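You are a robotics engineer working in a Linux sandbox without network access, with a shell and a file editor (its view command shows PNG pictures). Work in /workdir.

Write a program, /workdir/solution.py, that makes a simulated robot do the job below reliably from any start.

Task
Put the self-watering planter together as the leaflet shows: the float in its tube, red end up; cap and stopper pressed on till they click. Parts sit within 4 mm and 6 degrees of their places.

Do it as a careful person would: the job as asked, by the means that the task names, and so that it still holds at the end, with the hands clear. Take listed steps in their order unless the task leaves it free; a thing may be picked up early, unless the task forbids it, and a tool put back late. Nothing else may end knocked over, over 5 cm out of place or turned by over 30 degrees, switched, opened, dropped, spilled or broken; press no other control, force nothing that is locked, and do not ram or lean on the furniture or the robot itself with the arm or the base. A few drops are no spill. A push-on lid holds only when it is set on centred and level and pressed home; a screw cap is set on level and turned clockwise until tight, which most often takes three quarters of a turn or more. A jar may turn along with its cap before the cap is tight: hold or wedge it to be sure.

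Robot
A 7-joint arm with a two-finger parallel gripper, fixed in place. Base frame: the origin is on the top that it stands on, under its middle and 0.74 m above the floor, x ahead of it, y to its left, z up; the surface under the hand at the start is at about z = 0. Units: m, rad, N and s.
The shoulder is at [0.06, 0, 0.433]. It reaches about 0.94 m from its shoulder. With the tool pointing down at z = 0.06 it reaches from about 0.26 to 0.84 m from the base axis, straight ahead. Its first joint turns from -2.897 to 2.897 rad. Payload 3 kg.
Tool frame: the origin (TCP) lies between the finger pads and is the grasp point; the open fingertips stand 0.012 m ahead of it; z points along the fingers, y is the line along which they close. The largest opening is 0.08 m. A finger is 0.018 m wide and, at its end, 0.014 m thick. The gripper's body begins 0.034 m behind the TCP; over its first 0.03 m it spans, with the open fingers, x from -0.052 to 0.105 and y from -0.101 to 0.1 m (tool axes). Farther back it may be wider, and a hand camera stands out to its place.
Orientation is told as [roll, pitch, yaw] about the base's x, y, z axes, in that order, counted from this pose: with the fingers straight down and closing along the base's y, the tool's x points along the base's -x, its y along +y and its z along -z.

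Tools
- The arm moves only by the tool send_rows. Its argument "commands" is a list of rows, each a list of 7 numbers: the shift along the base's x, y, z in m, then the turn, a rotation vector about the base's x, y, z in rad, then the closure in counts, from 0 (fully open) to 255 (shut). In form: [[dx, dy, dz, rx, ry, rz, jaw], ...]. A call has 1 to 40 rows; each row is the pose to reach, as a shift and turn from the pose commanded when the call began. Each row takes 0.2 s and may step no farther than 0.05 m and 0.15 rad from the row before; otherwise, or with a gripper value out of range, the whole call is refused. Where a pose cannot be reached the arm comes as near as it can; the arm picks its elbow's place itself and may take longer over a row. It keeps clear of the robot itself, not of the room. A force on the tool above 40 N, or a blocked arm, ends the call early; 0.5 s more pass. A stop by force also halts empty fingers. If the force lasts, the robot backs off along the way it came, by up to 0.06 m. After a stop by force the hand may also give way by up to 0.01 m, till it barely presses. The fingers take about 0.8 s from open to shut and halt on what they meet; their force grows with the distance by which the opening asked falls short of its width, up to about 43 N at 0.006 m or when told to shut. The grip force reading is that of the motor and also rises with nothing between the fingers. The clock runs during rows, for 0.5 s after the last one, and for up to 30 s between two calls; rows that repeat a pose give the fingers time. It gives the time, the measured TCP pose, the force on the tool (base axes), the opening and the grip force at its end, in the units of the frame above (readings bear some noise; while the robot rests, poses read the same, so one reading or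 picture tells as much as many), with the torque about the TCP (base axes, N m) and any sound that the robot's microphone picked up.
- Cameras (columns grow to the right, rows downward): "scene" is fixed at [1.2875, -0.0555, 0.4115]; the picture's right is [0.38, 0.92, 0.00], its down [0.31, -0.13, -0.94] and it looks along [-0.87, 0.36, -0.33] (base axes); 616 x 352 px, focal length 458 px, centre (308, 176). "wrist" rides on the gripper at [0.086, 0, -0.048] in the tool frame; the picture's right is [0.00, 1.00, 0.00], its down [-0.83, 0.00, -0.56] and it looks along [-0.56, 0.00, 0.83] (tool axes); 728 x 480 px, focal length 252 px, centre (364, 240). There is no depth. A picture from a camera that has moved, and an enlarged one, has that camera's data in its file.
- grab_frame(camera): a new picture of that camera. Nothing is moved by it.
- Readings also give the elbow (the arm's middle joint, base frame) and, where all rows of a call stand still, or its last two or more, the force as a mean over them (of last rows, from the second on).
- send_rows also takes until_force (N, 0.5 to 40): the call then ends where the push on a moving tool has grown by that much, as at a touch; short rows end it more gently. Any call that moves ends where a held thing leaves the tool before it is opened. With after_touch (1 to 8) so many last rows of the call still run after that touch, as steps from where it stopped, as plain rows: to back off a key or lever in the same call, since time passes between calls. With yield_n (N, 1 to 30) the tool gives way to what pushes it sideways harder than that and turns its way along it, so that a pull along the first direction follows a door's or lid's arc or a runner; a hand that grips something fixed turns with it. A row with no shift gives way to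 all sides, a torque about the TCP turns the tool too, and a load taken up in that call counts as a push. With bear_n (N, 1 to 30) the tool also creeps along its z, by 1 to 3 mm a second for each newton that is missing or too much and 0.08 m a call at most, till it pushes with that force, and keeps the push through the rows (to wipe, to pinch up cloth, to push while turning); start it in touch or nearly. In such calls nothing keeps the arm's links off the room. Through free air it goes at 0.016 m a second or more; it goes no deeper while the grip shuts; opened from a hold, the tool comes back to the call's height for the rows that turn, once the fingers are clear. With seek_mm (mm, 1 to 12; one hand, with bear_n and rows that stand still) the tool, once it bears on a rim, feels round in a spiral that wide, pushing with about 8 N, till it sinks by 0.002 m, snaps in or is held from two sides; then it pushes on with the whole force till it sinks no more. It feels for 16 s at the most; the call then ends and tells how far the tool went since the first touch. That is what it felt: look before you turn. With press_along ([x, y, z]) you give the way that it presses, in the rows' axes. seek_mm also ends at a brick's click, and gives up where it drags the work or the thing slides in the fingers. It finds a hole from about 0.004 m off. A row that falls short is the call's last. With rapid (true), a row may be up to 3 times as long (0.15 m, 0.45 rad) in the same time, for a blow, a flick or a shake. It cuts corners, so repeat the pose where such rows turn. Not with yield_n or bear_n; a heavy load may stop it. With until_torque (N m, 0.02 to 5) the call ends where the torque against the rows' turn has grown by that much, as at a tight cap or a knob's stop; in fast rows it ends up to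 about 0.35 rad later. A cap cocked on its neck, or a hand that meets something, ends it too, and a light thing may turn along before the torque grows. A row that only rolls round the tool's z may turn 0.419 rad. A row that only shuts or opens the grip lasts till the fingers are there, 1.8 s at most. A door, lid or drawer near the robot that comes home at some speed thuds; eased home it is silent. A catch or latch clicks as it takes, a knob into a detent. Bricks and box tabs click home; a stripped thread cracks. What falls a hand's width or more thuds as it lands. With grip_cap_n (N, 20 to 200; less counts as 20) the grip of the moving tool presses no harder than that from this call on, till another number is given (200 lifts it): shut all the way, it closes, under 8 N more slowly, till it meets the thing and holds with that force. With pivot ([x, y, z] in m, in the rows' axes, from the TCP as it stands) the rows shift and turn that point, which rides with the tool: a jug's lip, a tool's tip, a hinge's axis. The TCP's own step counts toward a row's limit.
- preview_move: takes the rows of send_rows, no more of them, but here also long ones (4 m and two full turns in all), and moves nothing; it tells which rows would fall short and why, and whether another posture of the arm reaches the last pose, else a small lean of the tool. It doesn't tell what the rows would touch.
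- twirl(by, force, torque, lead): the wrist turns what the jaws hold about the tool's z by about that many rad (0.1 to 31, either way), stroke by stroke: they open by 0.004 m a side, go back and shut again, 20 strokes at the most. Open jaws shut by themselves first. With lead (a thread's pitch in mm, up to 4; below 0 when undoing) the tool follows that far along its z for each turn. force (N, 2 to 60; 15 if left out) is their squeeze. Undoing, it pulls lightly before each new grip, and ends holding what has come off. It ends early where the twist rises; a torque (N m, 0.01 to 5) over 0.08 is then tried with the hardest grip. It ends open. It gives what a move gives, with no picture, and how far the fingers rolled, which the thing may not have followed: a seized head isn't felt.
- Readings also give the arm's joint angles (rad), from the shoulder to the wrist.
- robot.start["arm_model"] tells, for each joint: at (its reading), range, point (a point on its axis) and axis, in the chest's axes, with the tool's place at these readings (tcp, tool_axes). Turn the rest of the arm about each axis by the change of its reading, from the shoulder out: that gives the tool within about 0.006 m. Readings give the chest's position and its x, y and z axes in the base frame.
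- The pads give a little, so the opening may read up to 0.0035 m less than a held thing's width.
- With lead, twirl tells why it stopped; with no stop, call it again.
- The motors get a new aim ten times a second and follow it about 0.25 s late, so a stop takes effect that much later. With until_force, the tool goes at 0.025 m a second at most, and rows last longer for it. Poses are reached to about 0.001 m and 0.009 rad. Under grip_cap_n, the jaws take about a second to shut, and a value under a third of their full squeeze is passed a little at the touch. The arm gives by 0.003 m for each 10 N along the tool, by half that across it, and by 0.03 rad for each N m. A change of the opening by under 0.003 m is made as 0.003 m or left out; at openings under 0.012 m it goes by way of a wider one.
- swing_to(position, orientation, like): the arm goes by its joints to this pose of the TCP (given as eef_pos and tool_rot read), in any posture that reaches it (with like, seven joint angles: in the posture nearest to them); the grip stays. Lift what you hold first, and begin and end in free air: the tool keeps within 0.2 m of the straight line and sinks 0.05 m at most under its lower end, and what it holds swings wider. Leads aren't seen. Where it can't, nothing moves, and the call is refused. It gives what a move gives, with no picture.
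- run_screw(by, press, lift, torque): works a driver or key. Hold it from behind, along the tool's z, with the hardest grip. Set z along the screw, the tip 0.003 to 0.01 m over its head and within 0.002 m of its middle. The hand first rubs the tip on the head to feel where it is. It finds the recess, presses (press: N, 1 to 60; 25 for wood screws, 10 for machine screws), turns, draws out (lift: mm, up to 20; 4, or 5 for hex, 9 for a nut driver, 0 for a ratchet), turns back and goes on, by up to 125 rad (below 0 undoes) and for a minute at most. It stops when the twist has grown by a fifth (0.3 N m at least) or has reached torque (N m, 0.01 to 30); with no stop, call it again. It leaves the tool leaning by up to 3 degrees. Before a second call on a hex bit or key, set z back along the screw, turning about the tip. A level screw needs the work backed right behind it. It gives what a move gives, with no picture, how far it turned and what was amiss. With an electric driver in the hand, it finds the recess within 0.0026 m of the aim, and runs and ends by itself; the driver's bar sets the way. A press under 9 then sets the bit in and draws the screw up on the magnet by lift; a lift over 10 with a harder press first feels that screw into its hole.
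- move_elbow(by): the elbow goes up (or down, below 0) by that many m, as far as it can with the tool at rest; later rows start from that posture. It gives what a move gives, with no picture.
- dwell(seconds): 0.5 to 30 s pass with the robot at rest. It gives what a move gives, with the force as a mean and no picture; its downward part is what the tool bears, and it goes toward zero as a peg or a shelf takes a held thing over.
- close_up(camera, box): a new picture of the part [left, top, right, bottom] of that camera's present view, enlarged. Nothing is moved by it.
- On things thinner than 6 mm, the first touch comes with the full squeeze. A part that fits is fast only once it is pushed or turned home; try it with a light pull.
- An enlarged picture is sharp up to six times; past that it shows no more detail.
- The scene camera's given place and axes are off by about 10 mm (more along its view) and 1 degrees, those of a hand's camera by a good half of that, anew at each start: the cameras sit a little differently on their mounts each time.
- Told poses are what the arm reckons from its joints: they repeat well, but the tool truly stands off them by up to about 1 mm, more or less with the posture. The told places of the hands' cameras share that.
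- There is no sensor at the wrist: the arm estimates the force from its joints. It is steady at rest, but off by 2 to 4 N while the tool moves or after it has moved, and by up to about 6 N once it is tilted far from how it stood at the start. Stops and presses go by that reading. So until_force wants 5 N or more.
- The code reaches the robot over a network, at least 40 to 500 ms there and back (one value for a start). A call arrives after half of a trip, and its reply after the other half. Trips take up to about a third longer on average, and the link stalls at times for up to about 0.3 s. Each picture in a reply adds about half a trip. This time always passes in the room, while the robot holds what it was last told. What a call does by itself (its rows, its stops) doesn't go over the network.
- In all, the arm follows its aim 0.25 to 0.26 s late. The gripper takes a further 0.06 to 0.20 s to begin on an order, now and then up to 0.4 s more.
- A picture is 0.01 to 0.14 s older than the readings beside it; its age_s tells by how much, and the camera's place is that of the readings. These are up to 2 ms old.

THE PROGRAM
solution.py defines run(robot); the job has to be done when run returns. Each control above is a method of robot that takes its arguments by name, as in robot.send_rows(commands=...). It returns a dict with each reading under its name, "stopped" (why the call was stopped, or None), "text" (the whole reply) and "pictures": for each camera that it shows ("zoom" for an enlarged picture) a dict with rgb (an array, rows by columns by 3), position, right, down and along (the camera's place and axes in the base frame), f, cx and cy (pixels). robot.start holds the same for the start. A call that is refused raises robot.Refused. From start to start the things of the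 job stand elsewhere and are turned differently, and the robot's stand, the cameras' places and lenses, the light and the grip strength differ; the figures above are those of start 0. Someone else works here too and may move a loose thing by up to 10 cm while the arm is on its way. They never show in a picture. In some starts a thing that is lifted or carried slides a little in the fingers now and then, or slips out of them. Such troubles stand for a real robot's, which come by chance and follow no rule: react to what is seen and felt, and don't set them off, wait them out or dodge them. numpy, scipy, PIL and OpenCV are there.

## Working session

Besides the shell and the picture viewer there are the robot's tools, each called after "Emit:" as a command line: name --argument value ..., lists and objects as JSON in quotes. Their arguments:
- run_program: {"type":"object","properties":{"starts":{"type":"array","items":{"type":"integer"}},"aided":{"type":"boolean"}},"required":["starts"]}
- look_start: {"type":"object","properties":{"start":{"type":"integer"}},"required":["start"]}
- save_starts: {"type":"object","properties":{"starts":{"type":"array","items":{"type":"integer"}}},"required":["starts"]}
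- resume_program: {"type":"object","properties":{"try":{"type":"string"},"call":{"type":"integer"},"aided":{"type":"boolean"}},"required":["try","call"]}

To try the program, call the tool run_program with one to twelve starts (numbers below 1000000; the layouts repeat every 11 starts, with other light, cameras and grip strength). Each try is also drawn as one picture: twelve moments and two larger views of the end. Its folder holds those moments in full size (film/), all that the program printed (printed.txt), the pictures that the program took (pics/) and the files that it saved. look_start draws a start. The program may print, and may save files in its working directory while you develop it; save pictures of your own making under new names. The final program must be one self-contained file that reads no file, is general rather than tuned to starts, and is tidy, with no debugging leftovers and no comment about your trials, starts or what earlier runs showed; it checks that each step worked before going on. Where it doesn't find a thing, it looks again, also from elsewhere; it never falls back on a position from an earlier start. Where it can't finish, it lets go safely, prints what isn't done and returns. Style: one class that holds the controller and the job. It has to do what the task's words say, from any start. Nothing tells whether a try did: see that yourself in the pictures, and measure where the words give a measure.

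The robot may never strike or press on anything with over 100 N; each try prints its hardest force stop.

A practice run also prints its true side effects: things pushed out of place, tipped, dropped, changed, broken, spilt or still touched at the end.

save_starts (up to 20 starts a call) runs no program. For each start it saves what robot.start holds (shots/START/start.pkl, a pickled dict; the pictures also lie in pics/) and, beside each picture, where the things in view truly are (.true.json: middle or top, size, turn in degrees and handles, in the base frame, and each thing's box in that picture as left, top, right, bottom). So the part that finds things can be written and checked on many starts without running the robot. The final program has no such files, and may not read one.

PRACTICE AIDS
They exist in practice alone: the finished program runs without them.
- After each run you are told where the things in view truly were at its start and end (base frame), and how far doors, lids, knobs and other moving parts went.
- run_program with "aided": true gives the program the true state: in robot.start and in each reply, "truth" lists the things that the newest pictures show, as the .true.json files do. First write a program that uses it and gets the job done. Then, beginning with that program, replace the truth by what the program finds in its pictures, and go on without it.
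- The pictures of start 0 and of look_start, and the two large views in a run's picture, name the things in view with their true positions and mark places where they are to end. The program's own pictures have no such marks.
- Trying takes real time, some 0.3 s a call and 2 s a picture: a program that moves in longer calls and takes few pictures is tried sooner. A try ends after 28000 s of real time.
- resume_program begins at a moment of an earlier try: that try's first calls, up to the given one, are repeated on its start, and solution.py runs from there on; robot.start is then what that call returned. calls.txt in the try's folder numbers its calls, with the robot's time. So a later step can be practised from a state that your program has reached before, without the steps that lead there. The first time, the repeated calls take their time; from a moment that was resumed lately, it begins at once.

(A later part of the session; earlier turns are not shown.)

```bash
cd /workdir; wc -l src/*; cat mk.sh; cat src/a_geometry.py src/b_parts.py
```

```text
   258 src/a_geometry.py
   227 src/b_parts.py
   452 src/c_vision.py
   907 src/d_job.py
  1844 total
#!/bin/sh
cd /workdir
if [ "$1" = final ]; then cat src/*.py > solution.py; else cat src/*.py dev/trace.py > solution.py; fi
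python3 -m py_compile solution.py && wc -l solution.py
"""Assembles the self-watering planter in the order of its leaflet.

The wrist camera finds every part by fitting its outline; grasps and paths are
chosen against a model of the hand and of what stands around. Every step is
checked, and repeated from a new look where it did not work.
"""
import copy
import heapq
import itertools
from types import SimpleNamespace

import cv2
import numpy as np
from scipy.spatial import cKDTree
from scipy.spatial.transform import Rotation

UP = np.array([0.0, 0.0, 1.0])
CUBE = np.array(list(itertools.product((-1, 1), repeat=3)))


# ---------------------------------------------------------------- geometry

def turn(rotvec):
    return Rotation.from_rotvec(rotvec).as_matrix()


def frame(position=(0, 0, 0), axes=None):
    out = np.eye(4)
    out[:3, 3] = position
    if axes is not None:
        out[:3, :3] = axes
    return out


def upright(x, y, z, yaw=0.0):
    return frame((x, y, z), turn(yaw * UP))


def apply(place, points):
    return np.asarray(points) @ place[:3, :3].T + place[:3, 3]


def local(place, points):
    return (np.asarray(points) - place[:3, 3]) @ place[:3, :3]


def heading(place):
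    return np.arctan2(place[1, 0], place[0, 0])


def tilt(place):
    return np.arccos(np.clip(place[2, 2], -1, 1))


def wrap(angle, period=2 * np.pi):
    return (angle + period / 2) % period - period / 2


def norm(vectors):
    return np.linalg.norm(vectors, axis=-1)


def unit(vectors):
    return vectors / (norm(vectors)[..., None] + 1e-12)


def ramp(value, start, end):
    return np.clip((value - start) / (end - start), 0, 1)


def ring(radius, z, x=0.0, count=36):
    angle = np.arange(count) * 2 * np.pi / count
    return np.stack([x + radius * np.cos(angle), radius * np.sin(angle), np.full(count, z)], 1)


def lathe(*profile):
    return np.vstack([ring(radius, z) for radius, z in profile])


def rounded_rectangle(length, width, radius, z):
    points = ring(radius, z, count=24) @ turn(UP * np.pi / 24).T
    points[:, :2] += np.sign(points[:, :2]) * [length / 2 - radius, width / 2 - radius]
    return points


def box(x, y, z):
    """A box from its three ranges, as [middle, half size]."""
    ranges = np.array([x, y, z], float)
    return np.stack([ranges.mean(1), np.ptp(ranges, axis=1) / 2])


def corners(boxes):
    return (boxes[:, None, 0] + CUBE * boxes[:, None, 1]).reshape(-1, 3)


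def box_skin(block, step=0.005):
    """Points on the faces of a box."""
    lines = [np.linspace(-half, half, int(2 * half / step) + 2) for half in block[1]]
    points = np.stack(np.meshgrid(*lines), -1).reshape(-1, 3)
    return block[0] + points[(abs(points) > block[1] - 1e-9).any(1)]


def balls(points, radius):
    return np.c_[points, np.full(len(points), radius)]


def round_skin(*profile, step=0.005):
    """Points on the surface that a profile of (radius, z) sweeps."""
    rings = []
    for a, b in itertools.pairwise(np.array(profile, float)):
        for radius, z in np.linspace(a, b, int(norm(b - a) / step) + 2):
            rings.append(ring(radius, z, count=int(2 * np.pi * radius / step) + 1))
    return np.vstack(rings)


def best_first(starts, judge, budget):
    """Paths over a lattice, each as the states of its cells, in the order of the rank of their ends.

    judge(cell, path so far) gives (rank, state), or None where the cell is barred.
    """
    queue, seen, cells, path = [], set(), starts, []
    while len(seen) < budget:
        for cell in set(cells) - seen:
            seen.add(cell)
            verdict = judge(np.array(cell), path)
            if verdict:
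                heapq.heappush(queue, (verdict[0] + 0.002 * len(path), cell, [*path, verdict[1]]))
        if not queue:
            return
        _, cell, path = heapq.heappop(queue)
        yield path
        cells = [tuple(cell + side * step) for side in (-1, 1) for step in np.eye(len(cell), dtype=int)]


# ---------------------------------------------------------------- the robot
# A pose of the hand is (x, y, z, yaw, lean, roll). Its yaw is not wrapped, so it also tells how far the wrist is wound.
# A lean above 0 raises the camera's side of the hand.

SHOULDER = np.array([0.06, 0.0, 0.433])
UPPER_ARM, FOREARM, LINK_RADIUS, WRIST_RADIUS = 0.327, 0.393, 0.07, 0.09
WRIST_WIND = (-2.077, 3.648)
SHELF_FRONT, SHELF_LEVEL, WALL = 0.1, 0.58, 0.36
FINGERS_DOWN = np.diag([-1.0, 1.0, -1.0])
MOUNTING_PLATE = box((-0.2, 0.148), (-0.135, 0.2145), (0.066, 0.1))
POLE = box((-0.19, -0.14), (0.147, 0.197), (0.1, 0.7))
ROBOT_SKIN = np.vstack([box_skin(MOUNTING_PLATE, 0.008),
                        round_skin((0.045, 0.1), (0.045, 0.112), (0.025, 0.112), (0.025, 0.7), step=0.012) + POLE[0] * [1, 1, 0],
                        round_skin((0.13, 0), (0.13, 0.066), step=0.01),
                        round_skin((0.1, 0.1), (0.1, 0.35), (0.13, 0.38), (0.13, 0.55), step=0.02) + SHOULDER * [1, 1, 0]])


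def tool_frame(pose):
    return frame(pose[:3], Rotation.from_euler('ZYX', pose[3:]).as_matrix() @ FINGERS_DOWN)


def azimuth(point):
    return np.arctan2(point[1] - SHOULDER[1], point[0] - SHOULDER[0])


def pose_of(tool, yaw=None):
    """The pose of a tool frame, with the yaw nearest to the given one, or else to the middle of the wrist's range."""
    pose = np.r_[tool[:3, 3], Rotation.from_matrix(tool[:3, :3] @ FINGERS_DOWN).as_euler('ZYX')]
    yaw = azimuth(apply(tool, -0.207 * UP)) + np.mean(WRIST_WIND) if yaw is None else yaw
    pose[3] = yaw + wrap(pose[3] - yaw)
    return pose


def shifted(pose, shift):
    return pose + np.r_[shift, 0, 0, 0]


def arm_joints(pose):
    """Where the flange, the wrist and the elbow stand for a pose, with the elbow up."""
    tool = tool_frame(pose)
    flange = apply(tool, -0.207 * UP)
    outward = (flange - SHOULDER) * [1, 1, 0]
    across = outward - (outward @ tool[:3, 2]) * tool[:3, 2]
    wrist = flange - 0.088 * across / norm(across)
    span = norm(wrist - SHOULDER)
    bend = np.arccos(np.clip((span ** 2 + UPPER_ARM ** 2 - FOREARM ** 2) / (2 * span * UPPER_ARM), -1, 1))
    rise = np.arcsin((wrist - SHOULDER)[2] / span) + bend
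    return flange, wrist, SHOULDER + UPPER_ARM * (np.cos(rise) * outward / norm(outward) + np.sin(rise) * UP)


def strain(pose, row):
    """A rough measure of how awkward a pose is for the arm: 0 at ease, above 1 out of bounds.

    row is the frame of the line of work, with y away from the robot: the wall behind it may carry shelves.
    """
    flange, wrist, elbow = arm_joints(pose)
    stretch, wind = norm(wrist - SHOULDER), pose[3] - azimuth(flange)
    past_pole = abs(azimuth(wrist) - 0.1 * np.sign(azimuth(wrist)))
    links = local(row, np.vstack([flange, np.linspace(wrist, elbow, 5)])) + LINK_RADIUS
    shelved = np.maximum(np.minimum(links[:, 1] - SHELF_FRONT, links[:, 2] - SHELF_LEVEL), links[:, 1] - WALL).max()
    return max(0, (stretch - 0.66) / 0.054, (0.27 - stretch) / 0.06, (past_pole - 1.75) / 0.35, 1 + shelved / 0.02,
               (WRIST_WIND[0] + 0.5 - wind) / 0.55, (wind - WRIST_WIND[1] + 0.5) / 0.55)


def finger_boxes(gap):
    """Both fingers, from the tips back, and last the palm."""
    half = gap / 2
    sections = [(0.009, 0.0, 0.015, -0.0095, 0.012), (0.0105, 0.002, 0.020, -0.021, -0.0095),
                (0.0105, 0.005, 0.026, -0.034, -0.021)]
    fingers = [box((-x, x), sorted((side * (half + inner), side * (half + outer))), (back, front))
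               for x, inner, outer, back, front in sections for side in (-1, 1)]
    return np.array([*fingers, box((-0.021, 0.021), (-0.102, 0.102), (-0.05, -0.034))])


def hand_bodies(gap, camera):
    """The hand as (frame, boxes) in the tool's frame."""
    housing = [box((-0.026, 0.026), (-0.102, 0.102), (-0.07, -0.05)),
               box((-0.032, 0.032), (-0.102, 0.102), (-0.105, -0.07)),
               box((-0.053, -0.02), (-0.017, 0.017), (-0.085, -0.043)),
               box((-0.045, 0.045), (-0.088, 0.045), (-0.15, -0.105)),
               box((-0.06, 0.06), (-0.06, 0.06), (-0.27, -0.15))]
    return [(np.eye(4), np.vstack([finger_boxes(gap), housing])),
            (camera, np.array([box((-0.017, 0.017), (-0.017, 0.017), (-0.03, 0.002))])),
            (frame((0.06, 0, -0.08), turn([0, -0.58, 0])), np.array([box((-0.04, 0.04), (-0.012, 0.012), (-0.01, 0.01))]))]


def distance(place, boxes, obstacles, enough=0.02):
    """The least distance of boxes at a place from obstacles (x, y, z, radius); below 0 where they overlap."""
    points, ends = local(place, obstacles[:, :3]), corners(boxes)
    near = ((points > ends.min(0) - 2 * enough) & (points < ends.max(0) + 2 * enough)).all(1)
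    beyond = abs(points[near, None] - boxes[:, 0]) - boxes[:, 1]
    apart = norm(np.maximum(beyond, 0)) + np.minimum(beyond.max(-1), 0)
    return (apart - obstacles[near, 3:]).min(initial=enough)


def clearance(pose, bodies, obstacles, enough=0.02, floor=True):
    """The least distance of bodies that ride on the tool from obstacles and from the table."""
    tool = tool_frame(pose)
    return min(min(distance(tool @ place, boxes, obstacles, enough),
                   apply(tool @ place, corners(boxes))[:, 2].min() if floor else enough) for place, boxes in bodies)


def spread(poses, step, angle):
    """The poses along straight legs through the given ones, the first left out."""
    out = []
    for a, b in itertools.pairwise(poses):
        count = np.ceil(max(norm(b[:3] - a[:3]) / step, abs(b[3:] - a[3:]).sum() / angle, 1))
        out.extend(np.linspace(a, b, int(count) + 1)[1:])
    return out


def sweep(start, goal):
    """Poses that lead from one pose to another round the robot's column."""
    ends = np.array([[azimuth(pose), norm((pose - np.r_[SHOULDER, 0, 0, 0])[:2]), *pose[2:]] for pose in (start, goal)])
    count = int(max(abs(ends[1] - ends[0]) / [0.3, 9, 9, 0.9, 9, 9])) + 2
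    return [np.r_[SHOULDER[:2] + radius * np.array([np.cos(angle), np.sin(angle)]), rest]
            for angle, radius, *rest in np.linspace(*ends, count)]


def eased(pose, straighten):
    """A pose like this one at an easy distance from the robot, where the hand can turn freely."""
    outward = pose[:2] - SHOULDER[:2]
    radius = np.clip(norm(outward), 0.36, 0.6)
    return np.r_[SHOULDER[:2] + outward * radius / norm(outward), pose[2:4], pose[4:] * (not straighten)]


# ---------------------------------------------------------------- the parts
# A part's own frame has its origin under the middle of its foot.

BASKET_HOLES = (0.056, -0.056)
GAUGE_HOLE = 0.108
RACK = box((-0.113, -0.01), (-0.065, -0.025), (0.009, 0.035))
TUBE_SOCKET = np.array([-0.09, -0.045, 0.009])


def shape(name, solids, holes=(), symmetry=0.0, sunk=False):
    """How a part looks: convex solids with their colours, and the rims of holes through the first of them.

    symmetry is the turn about z after which it looks the same (0: round); walls hide the near edges of a sunk one.
    """
    points = np.vstack([solid for solid, _ in solids])
    return SimpleNamespace(name=name, solids=solids, holes=holes, symmetry=symmetry, sunk=sunk, colour=solids[0][1],
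                           core=(solids[0][0].min(0) + solids[0][0].max(0)) / 2, size=np.ptp(solids[0][0], axis=0), middle=points[:, 2].max() / 2 * UP)


def part(looks, skin, seated=None, sure=0.7, stances=(), low_level=None):
    """A part: how it looks, loose and seated, points on its skin, and the support that makes a find of it sure.

    stances are the hand's (cost, lean, level of the fingertips over the foot) in taking it.
    At low_level it can be taken as well when it lies.
    """
    low, high = skin.min(0), skin.max(0)
    shares = [(1, 1, 1)] if looks.symmetry else [(1, 0.38, 1), (0.75, 0.75, 1), (0.38, 1, 1)]
    bounds = np.array([[low + high, (high - low) * share] for share in shares]) / 2
    return SimpleNamespace(**vars(looks), skin=skin, bounds=bounds, seated=seated or looks, sure=sure,
                           stances=stances, low_level=low_level)


def gentle(level):
    leans = (0.0, -0.12, 0.12, -0.22, 0.22, -0.32, 0.32, -0.42, 0.42, 0.55, -0.5, 0.68)
    return [(0.15 * rank, lean, level) for rank, lean in enumerate(leans)]


def make_parts():
    walls = box_skin(box((-0.135, 0.135), (-0.05, 0.05), (0.02, 0.07)), 0.004)
    walls = np.vstack([walls[(abs(walls[:, :2]) > [0.134, 0.049]).any(1)], walls * [0.963, 0.9, 1]])
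    walls = walls[(abs(walls[:, :2]) > [0.129, 0.044]).any(1) & (walls[:, 2] > 0.03)]
    trough = part(shape('trough', [(np.vstack([rounded_rectangle(0.264, 0.097, 0.011, 0.001),
                                               rounded_rectangle(0.2698, 0.098, 0.011, 0.0685),
                                               rounded_rectangle(0.267, 0.095, 0.01, 0.07)]), 'teal')],
                        symmetry=np.pi), walls, sure=0.6)

    board_top = box_skin(box((-0.135, 0.135), (-0.08, 0.08), (0.009, 0.009)), 0.008)
    board = part(shape('board', [(np.vstack([rounded_rectangle(0.27, 0.16, 0.001, z) for z in (0, 0.009)]), 'wood')],
                       symmetry=np.pi),
                 np.vstack([board_top, box_skin(RACK)]), sure=0.5)

    plate = [(np.vstack([rounded_rectangle(0.2553, 0.0853, 0.007, z) for z in (0, 0.005)]), 'clay'),
             (lathe((0.0152, 0.005), (0.0152, 0.024)), 'clay')]
    bores = list(zip((*BASKET_HOLES, GAUGE_HOLE), (0.025, 0.025, 0.0123)))
    holes = [(ring(radius, 0, x), ring(radius, 0.005, x)) for x, radius in bores]
    top = box_skin(box((-0.128, 0.128), (-0.043, 0.043), (0.005, 0.005)))
    for x, radius in bores:
        top = top[norm(top[:, :2] - [x, 0]) > radius]
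    deck = part(shape('deck', plate, holes, 2 * np.pi),
                np.vstack([top, round_skin((0.0152, 0.005), (0.0152, 0.024), (0.011, 0.024))]),
                shape('deck', plate, holes, 2 * np.pi, sunk=True), sure=0.72, stances=gentle(0.0075))

    head = (lathe((0.0143, 0.009), (0.0153, 0.01), (0.0153, 0.0228), (0.0141, 0.024)), 'blue')
    stopper = part(shape('stopper', [head, (lathe((0.0096, 0), (0.0096, 0.009)), 'blue')]),
                   round_skin((0.0096, 0), (0.0153, 0.009), (0.0153, 0.024), (0, 0.024)), shape('stopper', [head]),
                   sure=0.7, stances=gentle(0.0105))

    collar = lathe((0.0155, 0.0535), (0.0155, 0.0585))
    tube = part(shape('tube', [(lathe((0.009, 0), (0.01125, 0.0025), (0.01125, 0.104)), 'glass'), (collar, 'grey')]),
                np.vstack([round_skin((0.01125, 0), (0.01125, 0.104)), ring(0.0155, 0.056)]),
                shape('tube', [(collar, 'smoke'), (lathe((0.01125, 0.0585), (0.01125, 0.104)), 'clear')]),
                sure=0.66, stances=gentle(0.079), low_level=0.012)

    knob = (lathe((0.005, 0.0685), (0.006, 0.0695), (0.006, 0.086), (0.0045, 0.088)), 'red')
    float_ = part(shape('float', [knob, (lathe((0.002, 0.036), (0.002, 0.0685)), 'red'),
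                                  (lathe((0.007, 0), (0.007, 0.035)), 'clear')]),
                  round_skin((0.007, 0), (0.007, 0.036), (0.002, 0.038), (0.002, 0.066), (0.006, 0.0685),
                             (0.006, 0.088), (0, 0.088)),
                  shape('float', [(knob[0], 'pink')]), sure=0.5, stances=gentle(0.072),
                  low_level=0.006)

    cap = part(shape('cap', [(lathe((0.015, 0), (0.015, 0.013), (0.014, 0.014)), 'green')]),
               round_skin((0.015, 0), (0.015, 0.014), (0, 0.014)), sure=0.7, stances=gentle(0.003))

    rim = (lathe((0.029, 0.035), (0.029, 0.046)), 'black')
    basket = part(shape('basket', [rim, (lathe((0.0188, 0), (0.0223, 0.035)), 'black')]),
                  round_skin((0.0188, 0), (0.0223, 0.035), (0.029, 0.035), (0.029, 0.046), (0.021, 0.046)),
                  shape('basket', [rim]), sure=0.72, stances=gentle(0.038), low_level=0.01)

    leaves = [(np.reshape(rim_mm, (-1, 3)) / 1000, 'green') for rim_mm in (
        (-0.5, 0, 79, 5.5, 1, 81.5, 11.5, 5.5, 87, 11.5, 11.5, 91, 7.5, 20, 93.5,
         0, 33, 94.5, -5, 23, 94, -10.5, 12.5, 93, -11, 5.5, 87.5, -6.5, 1.5, 83),
        (0, -1.5, 79, -7, -2.5, 81.5, -11, -8, 85.5, -10.5, -14.5, 89, -5.5, -23.5, 90,
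         0, -33.5, 91, 5.5, -24, 90, 10, -16.5, 89, 12, -9, 85.5, 9, -3.5, 80.5))]
    leaf = np.vstack([ring(share, 0, count=20) * [0.013, 0.018, 0] + [0, 0.018, 0] for share in (1, 0.5)])
    leaf[:, 2] = np.interp(leaf[:, 1], (0, 0.006, 0.0125, 0.036), (0.077, 0.0855, 0.09, 0.093))
    crown = ((0.0186, 0.042), (0.0182, 0.051), (0.0165, 0.053))
    seedling = part(shape('seedling', [(lathe((0.0134, 0), (0.0144, 0.001), *crown), 'soil')] + leaves, symmetry=np.pi),
                    np.vstack([round_skin((0.0144, 0), *crown, (0.002, 0.053), (0.002, 0.078)), leaf, leaf * [1, -1, 1]]),
                    shape('seedling', [(lathe(*crown), 'soil')] + leaves, symmetry=np.pi),
                    sure=0.55,
                    stances=((0, 0.8, 0.041), (0.15, 0.87, 0.041), (0.3, 0.73, 0.041), (1, 0.66, 0.043), (9, 0.0, 0.0485)),
                    low_level=0.015)
    return trough, board, deck, stopper, tube, float_, cap, basket, seedling


TROUGH, BOARD, DECK, STOPPER, TUBE, FLOAT, CAP, BASKET, SEEDLING = make_parts()
CAP_MOUTH = shape('mouth', [(ring(0.0113, 0), 'grey')])
PAD_CORNER = np.array([0.009, 0.049, 0.01])
OPEN_PADS = shape('pads', [((PAD_CORNER - [[0, 0, 0], [0, 0.007, 0], [0, 0.007, 0.015], [0, 0, 0.015]]) * [1, side, 1],
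                            'rubber') for side in (-1, 1)])


def motion(kind, before, after):
    """The least motion that takes a part from one place to another, as far as its looks tell."""
    flips = (0, np.pi) if kind.symmetry == np.pi else (0,)
    return max((after @ upright(0, 0, 0, flip) @ np.linalg.inv(before) for flip in flips), key=np.trace)


def grounded(kind, axes):
    """A part on the ground, turned so, with its middle over the origin."""
    return frame(np.r_[-(axes @ kind.skin.mean(0))[:2], -(kind.skin @ axes[2]).min()], axes)


def laid(kind, angle):
    return grounded(kind, turn([0, angle, 0]))


def on_side(kind, side=1):
    return min((laid(kind, side * angle) for angle in np.arange(1.2, 1.9, 0.02)),
               key=lambda place: apply(place, kind.skin.mean(0))[2])


def standing(looks):
    """The ways in which a part may stand, as far as its first solid tells them apart."""
    oblong = looks.size[0] > 1.2 * looks.size[1]
    return [upright(0, 0, 0, yaw) for yaw in (np.arange(24) * np.pi / 24 if oblong else [0])]


def fallen(kind):
    """The other ways in which a part may come to lie, by their kind: on its side and upside down."""
    if kind is DECK:
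        return []
    side = on_side(kind)
    sides = [[upright(0, 0, 0, yaw) @ side for yaw in half + np.arange(12) * np.pi / 12] for half in (0, np.pi)]
    return sides + [[laid(kind, np.pi)]] * (kind in (STOPPER, BASKET))


def girth(kind, level):
    """How wide a part is for pads whose tips are at that level over its foot."""
    return 2 * norm(kind.skin[abs(kind.skin[:, 2] - level - 0.009) < 0.009, :2]).max()


def canonical(kind, place):
    """The same place of a round part, turned about its own axis so that its x points up as far as it can."""
    return place if kind.symmetry else place @ upright(0, 0, 0, np.arctan2(place[2, 1], place[2, 0]))


def grips_across(kind, place):
    """(cost, tool frame, the part's frame, width) of the ways to take a part by its sides."""
    spins, stances = [(0, spin) for spin in np.arange(48) * np.pi / 24], kind.stances
    erect = not (kind.symmetry or 0.3 < tilt(place) < 2.8)
    if tilt(place) > 0.3:
        levels = enumerate(filter(None, (kind.stances[0][2], kind.low_level)))
        stances = [(0.6 * abs(lean) + rank, lean, level) for rank, level in levels for lean in np.arange(-3.1, 3.15, 0.1)]
        if tilt(place) < 2.8:
            spins = [(5 * abs(roll), np.arctan2(place[2, 1], place[2, 0]) + side + roll)
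                     for side in (0, np.pi) for roll in (0, 0.3, -0.3)]
    for (cost, lean, level), (extra, spin) in itertools.product(stances, spins):
        height = level + max(0.012 * np.cos(lean) + 0.009 * abs(np.sin(lean)), 0.006)
        spun = place @ upright(0, 0, 0, spin)
        tool = spun @ tool_frame(np.array([0.003 * (kind is SEEDLING) * np.sin(lean), 0, height, 0, lean, 0]))
        yield cost + extra, tool, spun if erect else canonical(kind, place), girth(kind, level)


def grips_along(kind, place):
    """The same for taking a short part that lies on its side by its ends."""
    radius, length = kind.skin.max(0)[[0, 2]]
    spun = canonical(kind, place)
    for side, lean in itertools.product((1, -1), np.arange(-0.3, 0.8, 0.15)) if length < 0.05 else ():
        above = frame((radius / 2, 0, length / 2), np.array([[0, 0, 1], [-side, 0, 0], [0, -side, 0]]))
        yield 3 + abs(lean), spun @ above @ tool_frame(np.array([0, 0, 0, 0, lean, 0])), spun, length


def grips(kind, place, ground):
    """The ways to have a part between the pads. A lying one may be met askew: the closing pads then square it."""
    lying = 1.1 < tilt(place) < 2.0
    for cost, tool, held, width in [*grips_across(kind, place), *(grips_along(kind, place) if lying else ())]:
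        rise = max(0, ground + 0.002 - apply(tool, corners(finger_boxes(width + 0.009)[:2]))[:, 2].min())
        if tool[2, 2] > -0.6 or rise > abs(tool[2, :3]) @ [0.009, 0, 0.012] - 0.003:
            continue
        tool[:3, 3] += rise * (UP - tool[2, 1] * tool[:3, 1]) / (1 - tool[2, 1] ** 2)
        for skew in (0, 0.2, -0.2, 0.4, -0.4) if lying and (abs(tool[2, 1]) < 0.1 or cost >= 3) else (0,):
            pose = pose_of(frame(tool[:3, 3], turn(skew * UP) @ tool[:3, :3]))
            yield SimpleNamespace(cost=cost + 15 * skew ** 2, pose=pose, grasp=np.linalg.inv(tool) @ held, width=width,
                                  span=width / np.cos(skew) + 0.021 * abs(np.tan(skew)))


def shoving(skin, way, ground, *angles):
    """The pose in which the shut hand, turned by these angles, stands on the ground just behind a thing to push it that way."""
    tips = apply(tool_frame(np.r_[0, 0, 0, angles]), corners(finger_boxes(0)[:4]))
    middle, tips = skin.mean(0), tips - [0, 0, tips[:, 2].min() - ground - 0.0025]
    tips = tips[tips[:, 2] < max(skin[:, 2].max(), ground + 0.015)]
    foot = tips[tips[:, 2] < ground + 0.012].mean(0) * [1, 1, 0]
    back = ((tips - foot) @ way).max() - ((skin - middle) @ way).min() + 0.006
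    lowest = apply(tool_frame(np.r_[0, 0, 0, angles]), corners(finger_boxes(0)[:2]))[:, 2].min()
    return np.r_[(middle - foot - back * way)[:2], ground + 0.0025 - lowest, angles]


FINGERTIPS = np.vstack([box_skin(block, 0.002) for block in finger_boxes(0.08)[:2]])


def hooked(x, y, *angles):
    """The pose in which the open hand, turned by these angles, dips its lower fingertip into a hole of the lying deck."""
    points = apply(tool_frame(np.r_[0, 0, 0, angles]), FINGERTIPS)
    low = points[:, 2].min()
    dipped = points[points[:, 2] < low + 0.004, :2]
    return np.r_[[x, y] - (dipped.min(0) + dipped.max(0)) / 2, 0.0012 - low, angles]


def towed(place, hole, to):
    """Where the lying deck trails to when its hole at that x is dragged a short way, to a point."""
    shift = np.r_[to - apply(place, [hole, 0, 0])[:2], 0]
    swing = hole * (place[:3, 1] @ shift) / (0.07 ** 2 + hole ** 2)
    return frame(shift) @ place @ upright(hole, 0, 0, swing) @ frame((-hole, 0, 0))
```

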